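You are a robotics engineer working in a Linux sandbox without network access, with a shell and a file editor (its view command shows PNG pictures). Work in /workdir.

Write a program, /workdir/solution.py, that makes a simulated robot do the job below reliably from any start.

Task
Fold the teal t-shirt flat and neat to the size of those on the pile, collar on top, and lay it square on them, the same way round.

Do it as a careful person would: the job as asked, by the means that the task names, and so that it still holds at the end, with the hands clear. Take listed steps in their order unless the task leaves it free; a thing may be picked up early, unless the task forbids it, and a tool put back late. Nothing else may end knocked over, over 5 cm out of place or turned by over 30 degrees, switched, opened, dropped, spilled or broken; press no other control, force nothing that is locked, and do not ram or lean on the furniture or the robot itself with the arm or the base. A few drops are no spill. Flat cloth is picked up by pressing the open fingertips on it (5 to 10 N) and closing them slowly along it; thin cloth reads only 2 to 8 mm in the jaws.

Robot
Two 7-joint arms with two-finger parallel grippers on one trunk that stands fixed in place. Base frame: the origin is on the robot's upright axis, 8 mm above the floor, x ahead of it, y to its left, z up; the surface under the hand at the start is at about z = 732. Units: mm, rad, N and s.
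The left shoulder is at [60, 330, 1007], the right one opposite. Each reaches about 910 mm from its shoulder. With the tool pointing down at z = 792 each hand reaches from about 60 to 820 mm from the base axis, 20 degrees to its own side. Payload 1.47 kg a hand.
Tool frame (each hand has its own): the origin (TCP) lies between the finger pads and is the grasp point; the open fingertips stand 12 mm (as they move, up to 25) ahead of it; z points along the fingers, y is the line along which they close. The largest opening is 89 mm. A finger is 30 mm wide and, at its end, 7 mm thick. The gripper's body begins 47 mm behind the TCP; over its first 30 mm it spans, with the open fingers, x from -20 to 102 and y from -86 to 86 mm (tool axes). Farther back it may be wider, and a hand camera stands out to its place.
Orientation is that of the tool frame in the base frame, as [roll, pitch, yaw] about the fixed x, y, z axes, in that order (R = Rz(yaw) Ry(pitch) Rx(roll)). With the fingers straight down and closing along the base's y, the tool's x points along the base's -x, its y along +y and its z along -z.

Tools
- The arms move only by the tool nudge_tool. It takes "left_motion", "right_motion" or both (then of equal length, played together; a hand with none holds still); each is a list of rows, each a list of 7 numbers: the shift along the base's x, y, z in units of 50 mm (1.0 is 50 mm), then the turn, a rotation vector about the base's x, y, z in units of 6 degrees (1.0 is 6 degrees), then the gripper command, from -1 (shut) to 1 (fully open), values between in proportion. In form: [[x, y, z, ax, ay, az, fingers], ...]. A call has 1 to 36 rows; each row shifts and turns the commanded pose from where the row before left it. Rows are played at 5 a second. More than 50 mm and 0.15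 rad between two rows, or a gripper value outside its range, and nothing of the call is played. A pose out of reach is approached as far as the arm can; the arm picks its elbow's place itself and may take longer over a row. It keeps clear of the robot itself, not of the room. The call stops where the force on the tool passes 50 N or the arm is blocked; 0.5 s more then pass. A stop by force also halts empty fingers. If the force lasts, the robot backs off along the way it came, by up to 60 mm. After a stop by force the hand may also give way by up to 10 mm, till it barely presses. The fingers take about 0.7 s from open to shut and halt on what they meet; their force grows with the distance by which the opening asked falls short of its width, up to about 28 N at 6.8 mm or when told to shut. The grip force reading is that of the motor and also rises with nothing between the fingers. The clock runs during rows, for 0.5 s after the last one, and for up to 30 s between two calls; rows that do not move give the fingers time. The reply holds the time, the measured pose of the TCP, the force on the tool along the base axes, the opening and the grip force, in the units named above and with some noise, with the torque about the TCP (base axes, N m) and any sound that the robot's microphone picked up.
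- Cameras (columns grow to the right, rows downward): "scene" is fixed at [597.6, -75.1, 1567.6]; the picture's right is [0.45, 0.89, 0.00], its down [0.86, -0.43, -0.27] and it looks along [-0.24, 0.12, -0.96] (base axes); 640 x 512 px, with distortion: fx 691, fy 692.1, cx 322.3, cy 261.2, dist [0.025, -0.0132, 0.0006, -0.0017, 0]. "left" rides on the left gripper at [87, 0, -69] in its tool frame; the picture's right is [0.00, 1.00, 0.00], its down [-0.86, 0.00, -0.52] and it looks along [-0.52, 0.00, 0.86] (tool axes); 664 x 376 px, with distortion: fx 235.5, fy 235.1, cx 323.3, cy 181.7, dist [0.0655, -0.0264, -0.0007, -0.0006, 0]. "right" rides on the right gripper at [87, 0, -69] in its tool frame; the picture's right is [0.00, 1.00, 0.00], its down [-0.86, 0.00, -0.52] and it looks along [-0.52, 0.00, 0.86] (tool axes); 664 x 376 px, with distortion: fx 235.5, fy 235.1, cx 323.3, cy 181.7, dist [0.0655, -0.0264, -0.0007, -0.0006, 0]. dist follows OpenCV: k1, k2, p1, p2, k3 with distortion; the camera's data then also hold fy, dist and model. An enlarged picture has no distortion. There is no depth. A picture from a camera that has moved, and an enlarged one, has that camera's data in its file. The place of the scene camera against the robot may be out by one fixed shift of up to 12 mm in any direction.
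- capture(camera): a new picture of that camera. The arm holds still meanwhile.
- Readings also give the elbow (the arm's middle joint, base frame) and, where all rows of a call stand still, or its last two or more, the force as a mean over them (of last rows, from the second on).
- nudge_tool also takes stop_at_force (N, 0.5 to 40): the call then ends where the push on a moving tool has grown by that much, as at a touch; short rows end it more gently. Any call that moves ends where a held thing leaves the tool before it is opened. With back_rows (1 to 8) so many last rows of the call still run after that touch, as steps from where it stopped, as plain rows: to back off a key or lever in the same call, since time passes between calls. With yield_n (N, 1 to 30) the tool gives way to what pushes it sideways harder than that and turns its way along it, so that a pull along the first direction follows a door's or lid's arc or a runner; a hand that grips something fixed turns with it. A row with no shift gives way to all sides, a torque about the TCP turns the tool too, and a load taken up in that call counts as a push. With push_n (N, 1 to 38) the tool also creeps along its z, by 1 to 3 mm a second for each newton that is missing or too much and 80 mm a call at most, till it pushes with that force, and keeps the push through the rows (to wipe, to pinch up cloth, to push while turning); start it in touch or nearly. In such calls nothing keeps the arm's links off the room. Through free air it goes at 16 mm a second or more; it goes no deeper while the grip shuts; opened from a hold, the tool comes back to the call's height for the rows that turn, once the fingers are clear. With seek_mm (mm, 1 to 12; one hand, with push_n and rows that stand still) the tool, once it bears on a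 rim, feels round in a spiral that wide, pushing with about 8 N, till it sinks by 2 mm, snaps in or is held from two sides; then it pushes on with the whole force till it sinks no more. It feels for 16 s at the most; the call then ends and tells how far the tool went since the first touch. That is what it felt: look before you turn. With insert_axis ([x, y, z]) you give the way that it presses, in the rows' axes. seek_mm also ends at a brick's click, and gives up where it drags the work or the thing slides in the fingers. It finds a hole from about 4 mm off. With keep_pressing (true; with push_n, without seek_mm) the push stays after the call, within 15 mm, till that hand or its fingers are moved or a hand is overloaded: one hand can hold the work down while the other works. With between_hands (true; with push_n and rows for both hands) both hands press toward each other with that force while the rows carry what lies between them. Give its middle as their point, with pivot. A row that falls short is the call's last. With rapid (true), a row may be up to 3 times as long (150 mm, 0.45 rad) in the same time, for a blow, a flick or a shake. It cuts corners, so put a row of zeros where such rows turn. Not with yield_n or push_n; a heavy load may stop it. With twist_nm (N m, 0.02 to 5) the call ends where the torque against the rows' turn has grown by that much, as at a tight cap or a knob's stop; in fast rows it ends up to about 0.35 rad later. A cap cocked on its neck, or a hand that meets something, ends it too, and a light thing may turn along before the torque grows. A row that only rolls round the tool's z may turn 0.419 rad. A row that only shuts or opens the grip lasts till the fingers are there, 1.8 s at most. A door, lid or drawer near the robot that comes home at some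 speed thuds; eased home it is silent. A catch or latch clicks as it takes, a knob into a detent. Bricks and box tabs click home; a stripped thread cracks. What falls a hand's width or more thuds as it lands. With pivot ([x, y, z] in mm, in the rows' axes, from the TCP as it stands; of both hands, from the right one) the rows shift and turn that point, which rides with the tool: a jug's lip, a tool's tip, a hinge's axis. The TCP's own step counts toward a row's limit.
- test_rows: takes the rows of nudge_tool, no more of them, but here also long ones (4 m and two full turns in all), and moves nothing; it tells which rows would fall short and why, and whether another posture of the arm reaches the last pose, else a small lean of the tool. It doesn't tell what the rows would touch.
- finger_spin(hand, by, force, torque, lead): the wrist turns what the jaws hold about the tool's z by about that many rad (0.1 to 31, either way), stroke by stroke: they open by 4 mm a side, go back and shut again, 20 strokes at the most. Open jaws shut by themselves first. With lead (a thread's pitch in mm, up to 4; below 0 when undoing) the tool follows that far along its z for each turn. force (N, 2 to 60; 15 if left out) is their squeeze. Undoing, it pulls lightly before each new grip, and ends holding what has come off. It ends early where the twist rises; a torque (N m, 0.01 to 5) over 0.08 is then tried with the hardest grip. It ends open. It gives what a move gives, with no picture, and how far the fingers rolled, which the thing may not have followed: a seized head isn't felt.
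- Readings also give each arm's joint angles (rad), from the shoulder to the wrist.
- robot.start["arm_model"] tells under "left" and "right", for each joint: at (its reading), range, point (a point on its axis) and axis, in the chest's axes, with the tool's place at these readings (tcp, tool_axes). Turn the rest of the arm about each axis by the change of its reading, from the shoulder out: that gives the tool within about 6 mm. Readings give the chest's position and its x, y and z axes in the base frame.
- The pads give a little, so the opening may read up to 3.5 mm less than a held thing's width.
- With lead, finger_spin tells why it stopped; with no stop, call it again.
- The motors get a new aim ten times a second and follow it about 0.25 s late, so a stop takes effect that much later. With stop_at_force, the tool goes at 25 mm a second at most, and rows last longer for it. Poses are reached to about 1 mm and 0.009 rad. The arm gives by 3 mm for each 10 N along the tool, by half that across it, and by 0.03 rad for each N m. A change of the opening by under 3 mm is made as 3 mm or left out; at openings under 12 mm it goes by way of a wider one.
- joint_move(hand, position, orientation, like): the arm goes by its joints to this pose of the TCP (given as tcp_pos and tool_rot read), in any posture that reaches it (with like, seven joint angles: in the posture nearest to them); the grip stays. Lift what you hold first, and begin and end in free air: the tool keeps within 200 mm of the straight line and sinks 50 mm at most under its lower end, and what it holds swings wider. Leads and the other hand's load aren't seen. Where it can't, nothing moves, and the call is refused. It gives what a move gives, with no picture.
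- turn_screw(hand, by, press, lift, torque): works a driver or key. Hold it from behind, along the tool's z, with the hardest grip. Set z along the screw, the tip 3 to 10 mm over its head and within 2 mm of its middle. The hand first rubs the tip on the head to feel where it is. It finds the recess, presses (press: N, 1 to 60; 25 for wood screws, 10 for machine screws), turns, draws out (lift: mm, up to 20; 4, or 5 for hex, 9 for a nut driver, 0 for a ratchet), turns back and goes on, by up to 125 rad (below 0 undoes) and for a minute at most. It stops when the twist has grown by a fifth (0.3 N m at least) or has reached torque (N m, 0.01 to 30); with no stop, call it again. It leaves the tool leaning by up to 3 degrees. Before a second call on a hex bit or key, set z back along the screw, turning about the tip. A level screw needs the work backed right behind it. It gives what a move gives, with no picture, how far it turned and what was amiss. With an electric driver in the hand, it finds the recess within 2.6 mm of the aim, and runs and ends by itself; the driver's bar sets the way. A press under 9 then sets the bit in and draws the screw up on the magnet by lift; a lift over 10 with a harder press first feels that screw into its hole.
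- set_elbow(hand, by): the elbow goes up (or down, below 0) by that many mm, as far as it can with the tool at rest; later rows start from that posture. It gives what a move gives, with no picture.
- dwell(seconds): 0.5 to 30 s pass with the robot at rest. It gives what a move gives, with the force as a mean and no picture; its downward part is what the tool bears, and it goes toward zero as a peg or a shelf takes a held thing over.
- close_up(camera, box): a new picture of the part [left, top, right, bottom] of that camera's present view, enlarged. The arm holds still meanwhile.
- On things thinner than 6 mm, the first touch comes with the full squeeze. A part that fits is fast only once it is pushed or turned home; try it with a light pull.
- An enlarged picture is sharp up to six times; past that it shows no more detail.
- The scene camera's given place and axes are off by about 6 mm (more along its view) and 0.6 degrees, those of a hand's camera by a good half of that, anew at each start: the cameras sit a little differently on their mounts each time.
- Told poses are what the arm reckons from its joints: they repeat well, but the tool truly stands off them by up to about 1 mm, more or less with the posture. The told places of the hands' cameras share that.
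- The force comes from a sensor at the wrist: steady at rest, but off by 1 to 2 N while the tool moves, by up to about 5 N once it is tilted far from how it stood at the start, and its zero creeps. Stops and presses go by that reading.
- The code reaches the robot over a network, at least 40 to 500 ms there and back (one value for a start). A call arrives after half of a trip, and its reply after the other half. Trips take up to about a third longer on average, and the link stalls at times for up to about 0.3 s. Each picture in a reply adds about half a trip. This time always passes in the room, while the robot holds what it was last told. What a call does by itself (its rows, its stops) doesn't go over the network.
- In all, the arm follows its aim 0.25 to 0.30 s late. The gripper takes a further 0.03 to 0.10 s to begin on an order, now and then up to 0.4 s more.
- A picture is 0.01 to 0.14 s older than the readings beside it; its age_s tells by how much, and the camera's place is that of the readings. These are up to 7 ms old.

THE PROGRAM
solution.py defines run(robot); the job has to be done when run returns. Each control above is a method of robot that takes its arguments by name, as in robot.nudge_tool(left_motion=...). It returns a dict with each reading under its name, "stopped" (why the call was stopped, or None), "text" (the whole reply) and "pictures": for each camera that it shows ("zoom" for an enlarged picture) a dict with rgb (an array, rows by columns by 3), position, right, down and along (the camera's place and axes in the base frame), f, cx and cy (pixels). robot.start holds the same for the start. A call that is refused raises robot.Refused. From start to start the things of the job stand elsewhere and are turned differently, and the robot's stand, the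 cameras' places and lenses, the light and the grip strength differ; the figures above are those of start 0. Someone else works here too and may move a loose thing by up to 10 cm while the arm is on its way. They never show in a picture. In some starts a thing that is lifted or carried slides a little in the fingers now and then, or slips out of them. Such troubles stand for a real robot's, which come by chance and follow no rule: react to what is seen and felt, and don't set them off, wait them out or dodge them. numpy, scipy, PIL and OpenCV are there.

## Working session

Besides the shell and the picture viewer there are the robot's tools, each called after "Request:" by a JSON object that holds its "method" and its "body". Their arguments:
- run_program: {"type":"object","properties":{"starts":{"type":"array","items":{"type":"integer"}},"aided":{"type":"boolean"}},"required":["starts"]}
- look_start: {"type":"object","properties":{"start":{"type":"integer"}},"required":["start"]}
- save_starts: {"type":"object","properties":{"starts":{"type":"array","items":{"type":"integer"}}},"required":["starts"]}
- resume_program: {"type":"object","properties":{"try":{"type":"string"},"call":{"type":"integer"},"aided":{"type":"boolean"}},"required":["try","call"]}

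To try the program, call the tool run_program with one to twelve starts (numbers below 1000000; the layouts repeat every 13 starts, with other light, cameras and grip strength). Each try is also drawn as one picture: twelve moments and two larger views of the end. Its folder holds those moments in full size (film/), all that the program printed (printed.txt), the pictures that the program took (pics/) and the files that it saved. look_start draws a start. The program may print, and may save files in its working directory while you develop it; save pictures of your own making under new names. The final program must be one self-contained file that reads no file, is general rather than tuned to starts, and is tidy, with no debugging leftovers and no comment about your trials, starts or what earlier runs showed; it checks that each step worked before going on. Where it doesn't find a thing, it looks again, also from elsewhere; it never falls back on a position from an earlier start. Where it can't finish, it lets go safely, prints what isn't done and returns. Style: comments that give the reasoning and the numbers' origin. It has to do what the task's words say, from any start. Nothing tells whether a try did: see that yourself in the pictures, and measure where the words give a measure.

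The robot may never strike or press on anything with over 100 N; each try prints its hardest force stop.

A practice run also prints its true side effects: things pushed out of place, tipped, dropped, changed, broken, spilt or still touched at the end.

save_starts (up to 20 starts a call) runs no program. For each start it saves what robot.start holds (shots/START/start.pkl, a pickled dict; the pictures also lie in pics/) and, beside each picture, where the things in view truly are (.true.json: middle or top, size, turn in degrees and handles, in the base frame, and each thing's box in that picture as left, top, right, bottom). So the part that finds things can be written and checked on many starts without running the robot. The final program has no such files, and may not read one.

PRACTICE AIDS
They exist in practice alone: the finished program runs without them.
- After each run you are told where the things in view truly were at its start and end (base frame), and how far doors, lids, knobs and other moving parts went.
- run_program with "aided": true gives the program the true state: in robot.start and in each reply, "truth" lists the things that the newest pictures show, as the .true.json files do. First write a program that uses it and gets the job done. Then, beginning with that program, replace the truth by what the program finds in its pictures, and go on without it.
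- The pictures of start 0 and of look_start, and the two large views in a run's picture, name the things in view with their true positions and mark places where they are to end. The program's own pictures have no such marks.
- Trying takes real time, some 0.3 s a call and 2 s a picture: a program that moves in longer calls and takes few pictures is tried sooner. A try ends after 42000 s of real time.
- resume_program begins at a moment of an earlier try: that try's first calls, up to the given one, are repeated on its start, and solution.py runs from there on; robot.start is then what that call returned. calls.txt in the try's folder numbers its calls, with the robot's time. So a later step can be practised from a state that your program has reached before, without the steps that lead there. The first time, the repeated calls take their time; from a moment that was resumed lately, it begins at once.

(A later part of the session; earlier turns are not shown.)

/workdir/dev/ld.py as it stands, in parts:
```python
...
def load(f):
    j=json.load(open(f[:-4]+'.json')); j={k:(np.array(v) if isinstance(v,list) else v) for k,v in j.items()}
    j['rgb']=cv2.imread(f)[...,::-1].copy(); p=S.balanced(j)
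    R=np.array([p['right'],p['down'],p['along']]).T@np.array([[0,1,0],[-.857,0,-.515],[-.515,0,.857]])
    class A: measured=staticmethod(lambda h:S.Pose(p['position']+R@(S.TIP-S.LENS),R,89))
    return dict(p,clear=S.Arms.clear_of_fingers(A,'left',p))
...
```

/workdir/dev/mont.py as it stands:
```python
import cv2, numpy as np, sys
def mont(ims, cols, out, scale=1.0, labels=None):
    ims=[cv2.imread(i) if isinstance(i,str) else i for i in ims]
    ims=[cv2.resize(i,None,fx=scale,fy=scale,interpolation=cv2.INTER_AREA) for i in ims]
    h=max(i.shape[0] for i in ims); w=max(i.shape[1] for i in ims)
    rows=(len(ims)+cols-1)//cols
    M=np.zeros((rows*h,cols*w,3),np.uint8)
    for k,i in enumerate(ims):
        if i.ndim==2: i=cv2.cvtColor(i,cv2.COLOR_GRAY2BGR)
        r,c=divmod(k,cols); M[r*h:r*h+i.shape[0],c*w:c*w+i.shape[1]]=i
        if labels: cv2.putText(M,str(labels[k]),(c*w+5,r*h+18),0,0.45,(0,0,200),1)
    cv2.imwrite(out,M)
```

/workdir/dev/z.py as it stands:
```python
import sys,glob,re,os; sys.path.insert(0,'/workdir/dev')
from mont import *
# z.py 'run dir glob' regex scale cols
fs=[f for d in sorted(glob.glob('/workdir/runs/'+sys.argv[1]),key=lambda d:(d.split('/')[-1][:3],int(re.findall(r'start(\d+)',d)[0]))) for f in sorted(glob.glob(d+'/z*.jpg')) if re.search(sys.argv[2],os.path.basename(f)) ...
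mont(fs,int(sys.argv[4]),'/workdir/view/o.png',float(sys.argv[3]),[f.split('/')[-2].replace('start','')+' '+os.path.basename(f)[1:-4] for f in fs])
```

```bash
cd /workdir; for r in 037 038; do grep -v -E 'SHORT|  ! |pile moved' runs/${r}_start206/log.txt | cut -c1-110; done; python3 dev/z.py '03[78]_*' 'side|again' 1 3
```

```text
[    0   0.0 c0] variant {'one': False, 'redo': False, 'mess': None, 'tries': 3}
[    2 272.1 c2] look heap 104740.0 0.0 True
[    2 272.1 c3] widths 3.6 425.29 [[86, 84, 86, 85, 87], [151, 155, 155, 239, 165]]
[    2 272.1 c3] side [-237, 303]
[    2 272.1 c3] side [-155, 45]
[    3 272.1 c4] grips 1.74 [('right', 70, 0, 23), ('left', 24, 0, 28)]
[   25 276.7 c5]   r 17 [503, 13, 752] w 1.5 F [2.  0.3 6. ] q [ 0.4  0.6  0.3  1.9 -0.2  0.7 -0.4]
[   25 276.7 c5]   l 17 [704, 195, 751] w 2.9 F [ 0.7 -1.4  4.2] q [ 0.3  0.9 -0.1  1.3  0.1  1.   0.6]
[   44 281.3 c6]   r 16 [450, 27, 1144] w 88.7 F [-0.2  0.1 -0.1] q [ 0.3 -0.4  0.3  2.2  0.6  0.7 -0.3]
[   44 281.3 c6]   l 16 [442, 357, 1155] w 88.7 F [ 0.4 -0.7 -0.9] q [ 0.2 -0.7 -0.3  2.2  0.1  1.2  0.2]
[   44 281.3 c6] setback the jaws caught too little cloth
[   45 283.0 c7]   l 2 [441, 357, 1159] w 88.7 F [ 0.  -0.8 -0.8] q [ 0.2 -0.7 -0.3  2.2  0.1  1.2  0.2]
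[   45 283.0 c7]   r 2 [449, 28, 1147] w 88.7 F [ 0.1  0.3 -0.1] q [ 0.3 -0.4  0.3  2.1  0.5  0.7 -0.3]
[   46 283.8 c8]   l 1 [440, 357, 1155] w 88.7 F [ 0.2 -0.4 -0.9] q [ 0.2 -0.7 -0.3  2.2  0.1  1.2  0.2]
[   46 283.8 c8]   r 1 [449, 27, 1145] w 88.7 F [ 0.3  0.2 -0.2] q [ 0.3 -0.4  0.3  2.1  0.6  0.7 -0.3]
[   47 285.2 c9]   jm left [-0.3 -0.7 -0.   2.2  0.4  1.2 -0.1]
[   48 286.1 c10]   jm right [ 0.5 -0.4  0.1  2.2  0.4  0.7 -0.2]
[   49 286.1 c12] look again 104136.0 0.0 True
[   49 286.1 c13] widths 8.85 428.68 [[88, 89, 90, 88, 88], [149, 150, 150, 223, 161]]
[   49 286.1 c13] setback the shirt no longer lies flat
[   49 286.1 c13] widths 2.31 428.68 [[88, 89, 90, 88, 88], [149, 150, 150, 223, 161]]
[   49 286.1 c13] side [-225, 308]
[   49 286.1 c13] side [-144, 53]
[   50 286.1 c14] grips 1.4 [('right', 53, 0, 24), ('left', 22, 0, 28)]
[   71 290.7 c15]   r 16 [492, 19, 751] w 2.9 F [ 1.6 -0.9  6.6] q [ 0.5  0.5  0.2  1.9 -0.1  0.7 -0.2]
[   71 290.7 c15]   l 16 [694, 192, 751] w 3.6 F [ 0.4 -1.8  4.1] q [-0.   0.9  0.3  1.4 -0.3  0.9  0.8]
[  101 293.8 c16]   r 12 [404, 222, 774] w 2.9 F [ 0.2  0.5 -0.2] q [ 1.2  1.  -0.   1.  -0.4  1.4  0.9]
[  101 293.8 c16]   l 12 [669, 251, 759] w 3.6 F [ 0.4 -0.9 -0.6] q [-0.6  0.8  0.7  1.9  0.1  0.5  0.2]
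[  124 298.4 c17]   r 16 [450, 27, 1144] w 88.7 F [-0.1  0.2  0. ] q [ 0.8 -0.4 -0.1  2.2  0.2  0.6 -0.1]
[  124 298.4 c17]   l 16 [442, 356, 1155] w 88.7 F [ 0.  -0.2 -1.3] q [-0.4 -0.7  0.1  2.2  0.5  1.3 -0.2]
[  126 298.4 c19] look again 71796.0 0.0 True
[  126 298.4 c20] widths 2.51 430.15 [[84, 85, 87, 88, 87], [84, 85, 89, 88, 84]]
[    0   0.0 c0] variant {'one': False, 'redo': False, 'mess': None, 'tries': 3}
[    1 125.0 c1]   l 1 [454, 450, 1159] w 88.7 F [ 0.4 -0.4 -0.5] q [-0.6 -0.5  0.   2.   0.4  1.3 -0.1]
[    1 125.0 c1]   r 1 [464, 124, 1143] w 88.7 F [0.1 0.  0.8] q [ 0.2 -0.1  0.5  1.9  0.4  0.6 -0.2]
[    2 125.0 c3] look heap 97252.0 0.0 True
[    2 125.0 c4] widths 6.45 419.77 [[75, 80, 80, 83, 87], [147, 154, 157, 191, 147]]
[    2 125.0 c4] side [-207, 334]
[    2 125.0 c4] side [-153, 45]
[    3 125.0 c5] grips 2.31 [('left', -5, 0, 28), ('right', 40, 35, 28)]
[   24 129.8 c6]   l 16 [662, 447, 752] w 0.8 F [0.2 1.7 6.4] q [-0.2  0.7 -0.   1.6  0.   0.8 -0.3]
[   24 129.8 c6]   r 16 [374, 425, 759] w 2.5 F [-0.7  1.4  5.4] q [ 1.1  1.2  0.2  1.  -0.9  0.6  1.1]
[   44 135.5 c8]   l 7 [455, 450, 1157] w 88.3 F [ 0.  -0.2 -0.7] q [-0.4 -0.5 -0.1  2.   0.3  1.3 -0. ]
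[   44 135.5 c8]   r 7 [465, 125, 1144] w 88.7 F [0.  0.3 0.2] q [ 0.1 -0.1  0.6  1.9  0.4  0.6 -0.2]
[   44 135.5 c8] setback the jaws caught too little cloth
[   45 137.2 c9]   l 2 [454, 450, 1162] w 88.3 F [ 0.2  0.  -0.8] q [-0.4 -0.5 -0.1  2.   0.3  1.3 -0. ]
[   45 137.2 c9]   r 2 [465, 124, 1146] w 88.7 F [ 0.1  0.3 -0.1] q [ 0.1 -0.1  0.6  1.9  0.4  0.6 -0.2]
[   46 138.0 c10]   l 1 [454, 450, 1158] w 88.3 F [ 0.3 -0.3 -0.8] q [-0.4 -0.5 -0.1  2.   0.3  1.3 -0. ]
[   46 138.0 c10]   r 1 [465, 124, 1144] w 88.7 F [0.2 0.1 0.2] q [ 0.1 -0.1  0.6  1.9  0.5  0.6 -0.2]
[   46 139.0 c11]   jm left [-0.5 -0.5  0.   2.   0.4  1.3 -0.1]
[   47 139.9 c12]   jm right [ 0.3 -0.1  0.5  1.9  0.4  0.6 -0.2]
[   48 139.9 c14] look again 101740.0 0.0 True
[   49 139.9 c15] widths 10.64 431.34 [[87, 92, 88, 87, 89], [148, 156, 157, 191, 152]]
[   49 139.9 c15] setback the shirt no longer lies flat
[   49 139.9 c15] widths 4.88 431.32 [[87, 91, 88, 87, 89], [149, 156, 157, 191, 152]]
[   49 139.9 c15] side [-207, 339]
[   49 139.9 c15] side [-155, 53]
[   49 139.9 c16] grips 2.41 [('left', -4, 0, 28), ('right', 41, 42, 28)]
[   69 144.7 c17]   l 16 [664, 459, 753] w 3.2 F [-0.7  1.8  7.2] q [-0.1  0.7 -0.1  1.6  0.1  0.8 -0.3]
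[   69 144.7 c17]   r 16 [378, 432, 761] w 3.6 F [-0.6  1.4  5.3] q [ 1.2  1.2  0.1  1.  -1.   0.4  1.3]
[  104 148.2 c18]   l 14 [645, 257, 774] w 2.9 F [ 0.2  0.1 -0.1] q [ 0.5  0.7 -0.2  1.6 -0.4  1.   0.5]
[  104 148.2 c18]   r 14 [380, 359, 759] w 3.6 F [0.6 0.4 1.3] q [ 0.7  1.   0.5  1.4 -0.4  0.4  1.3]
[  125 152.8 c19]   l 16 [453, 459, 1159] w 88.7 F [-0.5 -0.2 -0.6] q [-0.  -0.5 -0.3  2.   0.2  1.2  0.1]
[  125 152.8 c19]   r 16 [460, 134, 1143] w 88.7 F [-0.1  0.3  0.1] q [ 0.2 -0.1  0.6  1.9  0.4  0.6 -0.2]
[  126 152.8 c21] look again 69884.0 0.0 True
[  127 152.8 c22] widths 5.97 422.82 [[83, 89, 87, 88, 93], [79, 76, 90, 92, 89]]
```

View /workdir/view/o.png

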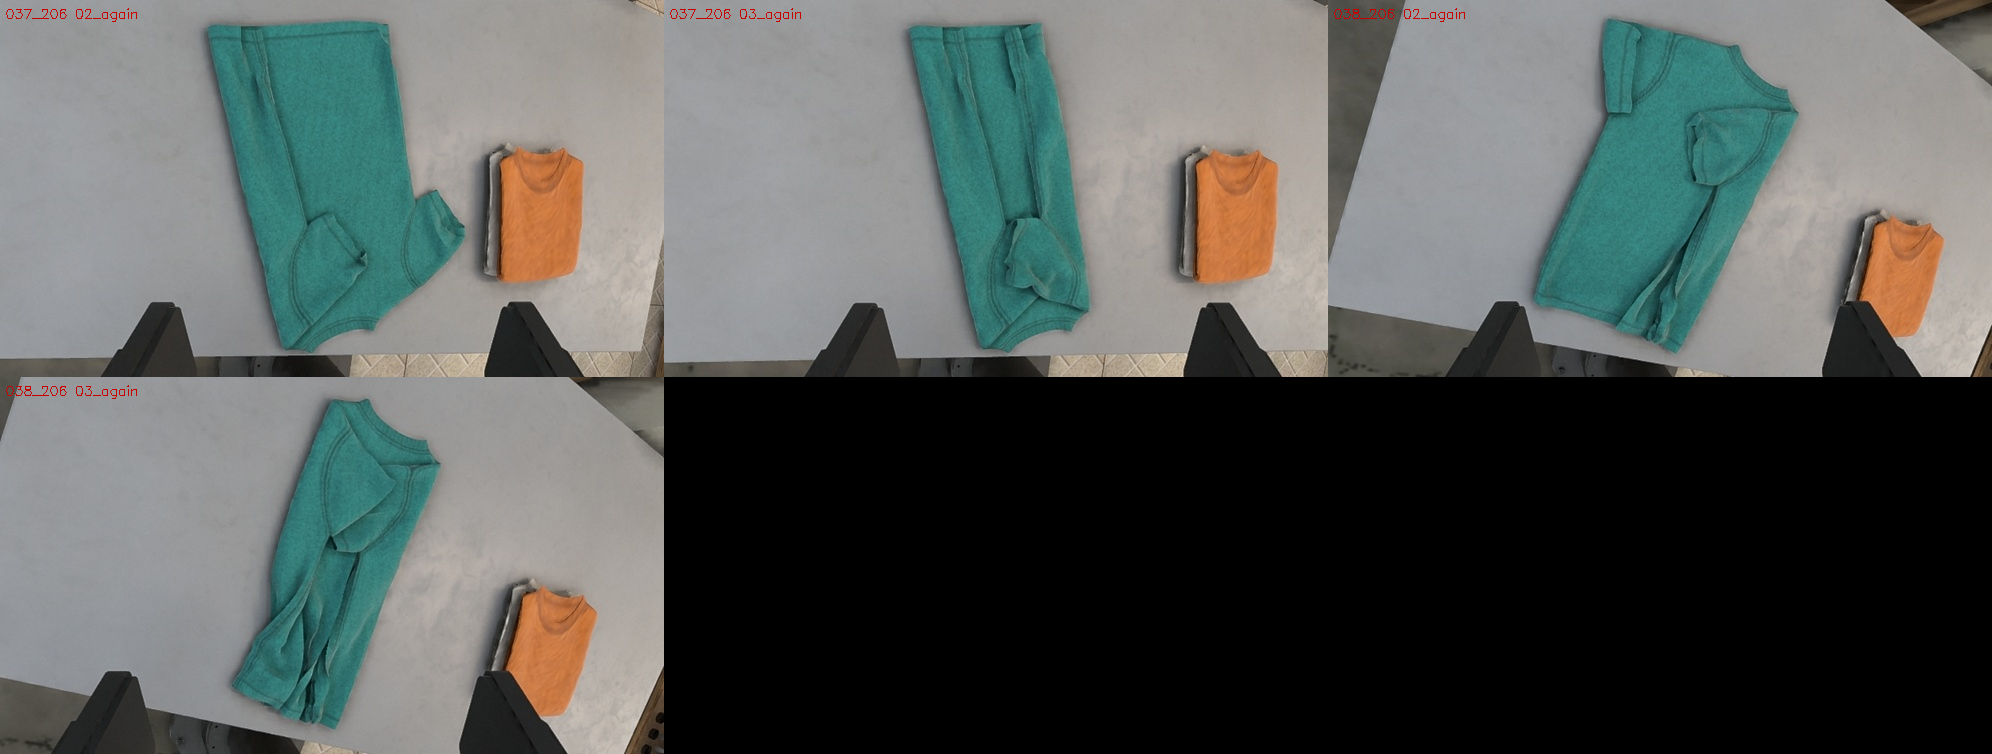

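```bash
cd /workdir && python3 - <<'P'
import glob,json,numpy as np
rows=[]
for d in sorted(glob.glob('shots/*'),key=lambda s:int(s.split('/')[1])):
    T={}
    for f in glob.glob(d+'/pics/*.true.json')+glob.glob(d+'/*.true.json'):
        j=json.load(open(f)); 
        for t in (j if isinstance(j,list) else j.get('things',[])): T[t['name']]=t
    s=[t for n,t in T.items() if 'teal' in n]; p=[t for n,t in T.items() if 'orange' in n]
    if not s: print(d,'no shirt'); continue
    s=np.array(s[0]['middle']); p=np.array(p[0]['middle']) if p else np.zeros(3)
    D=lambda q:[int(np.hypot(q[0]-60,q[1]-y)) for y in (330,-330)]
    rows.append((max(D(s)),d.split('/')[1],s.astype(int).tolist(),D(s),p.astype(int).tolist(),D(p)))
rows.sort(reverse=True)
for r in rows[:22]: print(*r)
print(len(rows))
P
```

```text
Traceback (most recent call last):
  File "<stdin>", line 10, in <module>
KeyError: 'middle'
```

```bash
cd /workdir && cat $(ls shots/2/pics/*.true.json | head -1) | head -c 900; echo; ls dev
```

```text
{"time_s": 0.0, "things": [{"name": "teal t-shirt", "centre": [324.0, -821.0, 757.0], "corners": [[316.0, -704.0, 737.0], [228.0, -792.0, 762.0], [277.0, -947.0, 739.0], [439.0, -811.0, 739.0]], "top_z": 804.0, "own_corners": [[325.0, -840.0, 732.0], [365.0, -787.0, 733.0], [391.0, -753.0, 737.0], [281.0, -909.0, 732.0]], "lies_open": 0.24, "neck": [431.0, -777.0, 733.0]}]}
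L.sh
S.sh
b2.sh
b3.sh
base.py
build.sh
bx.sh
ed.py
feas.py
final.sh
geo.py
hw.py
last.sh
lay.py
ld.py
lib.py
m.sh
mock.py
mont.py
ms.sh
pinch.py
pk.py
rel.py
resume.py
sf.py
sheet.py
t_col.py
t_col2.py
t_col3.py
t_f.py
t_m.py
t_neck.py
t_pm.py
t_rec.py
t_table.py
t_x.py
tp.py
tz.py
variants.py
z.py
```

```bash
cd /workdir && python3 - <<'P'
import glob,json,numpy as np
rows=[]
for d in sorted(glob.glob('shots/*'),key=lambda s:int(s.split('/')[1])):
    T={}
    for f in glob.glob(d+'/pics/*.true.json'):
        for t in json.load(open(f))['things']: T[t['name']]=t
    s=[t for n,t in T.items() if 'teal' in n]; p=[t for n,t in T.items() if 'orange' in n]
    if not s: print(d,'no shirt'); continue
    s=np.array(s[0]['centre']); p=np.array(p[0]['centre']) if p else np.zeros(3)
    D=lambda q:[int(np.hypot(q[0]-60,q[1]-y)) for y in (330,-330)]
    rows.append((max(D(s)),d.split('/')[1],s.astype(int).tolist(),D(s),p.astype(int).tolist(),D(p)))
rows.sort(reverse=True)
for r in rows[:20]: print(*r)
print(len(rows))
P
ls runs/033_start210 | head -30 | tr '\n' ' '
```

```text
1180 80 [324, -821, 756] [1180, 557] [0, 0, 0] [335, 335]
1180 67 [324, -821, 761] [1180, 557] [0, 0, 0] [335, 335]
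1180 2 [324, -821, 757] [1180, 557] [0, 0, 0] [335, 335]
1180 15 [324, -821, 762] [1180, 557] [0, 0, 0] [335, 335]
988 88 [677, -442, 774] [988, 627] [450, -646, 780] [1051, 501]
988 49 [677, -442, 767] [988, 627] [450, -646, 772] [1051, 501]
988 23 [677, -442, 756] [988, 627] [450, -646, 762] [1051, 501]
988 101 [677, -442, 770] [988, 627] [450, -646, 775] [1051, 501]
802 62 [645, -219, 760] [802, 595] [629, -524, 766] [1026, 601]
802 36 [645, -219, 757] [802, 595] [629, -524, 762] [1026, 601]
802 10 [645, -219, 758] [802, 595] [629, -524, 764] [1026, 601]
714 74 [686, 15, 765] [700, 714] [641, -381, 770] [918, 583]
714 48 [686, 15, 770] [700, 714] [641, -381, 776] [918, 583]
714 22 [686, 15, 772] [700, 714] [641, -381, 778] [918, 583]
681 13 [408, -256, 776] [681, 355] [330, -532, 781] [903, 337]
680 35 [635, -34, 762] [680, 646] [590, -430, 768] [926, 539]
677 86 [640, 20, 760] [657, 677] [712, -269, 765] [885, 654]
677 8 [640, 20, 759] [657, 677] [712, -269, 765] [885, 654]
677 73 [640, 20, 756] [657, 677] [712, -269, 762] [885, 654]
677 60 [640, 20, 756] [657, 677] [712, -269, 761] [885, 654]
94
calls.txt film film.png log.txt pics printed.txt s02.pkl s03.pkl s04.pkl s05.pkl s06.pkl s07.pkl s08.pkl s09.pkl s10.pkl s11.pkl s12.pkl s13.pkl s14.pkl s15.pkl s16.pkl s17.pkl s18.pkl solution.py v01_table.jpg v02_heap.jpg v03_fetch.jpg v04_fetch.jpg v05_fetch.jpg v06_fetch.jpg 
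```

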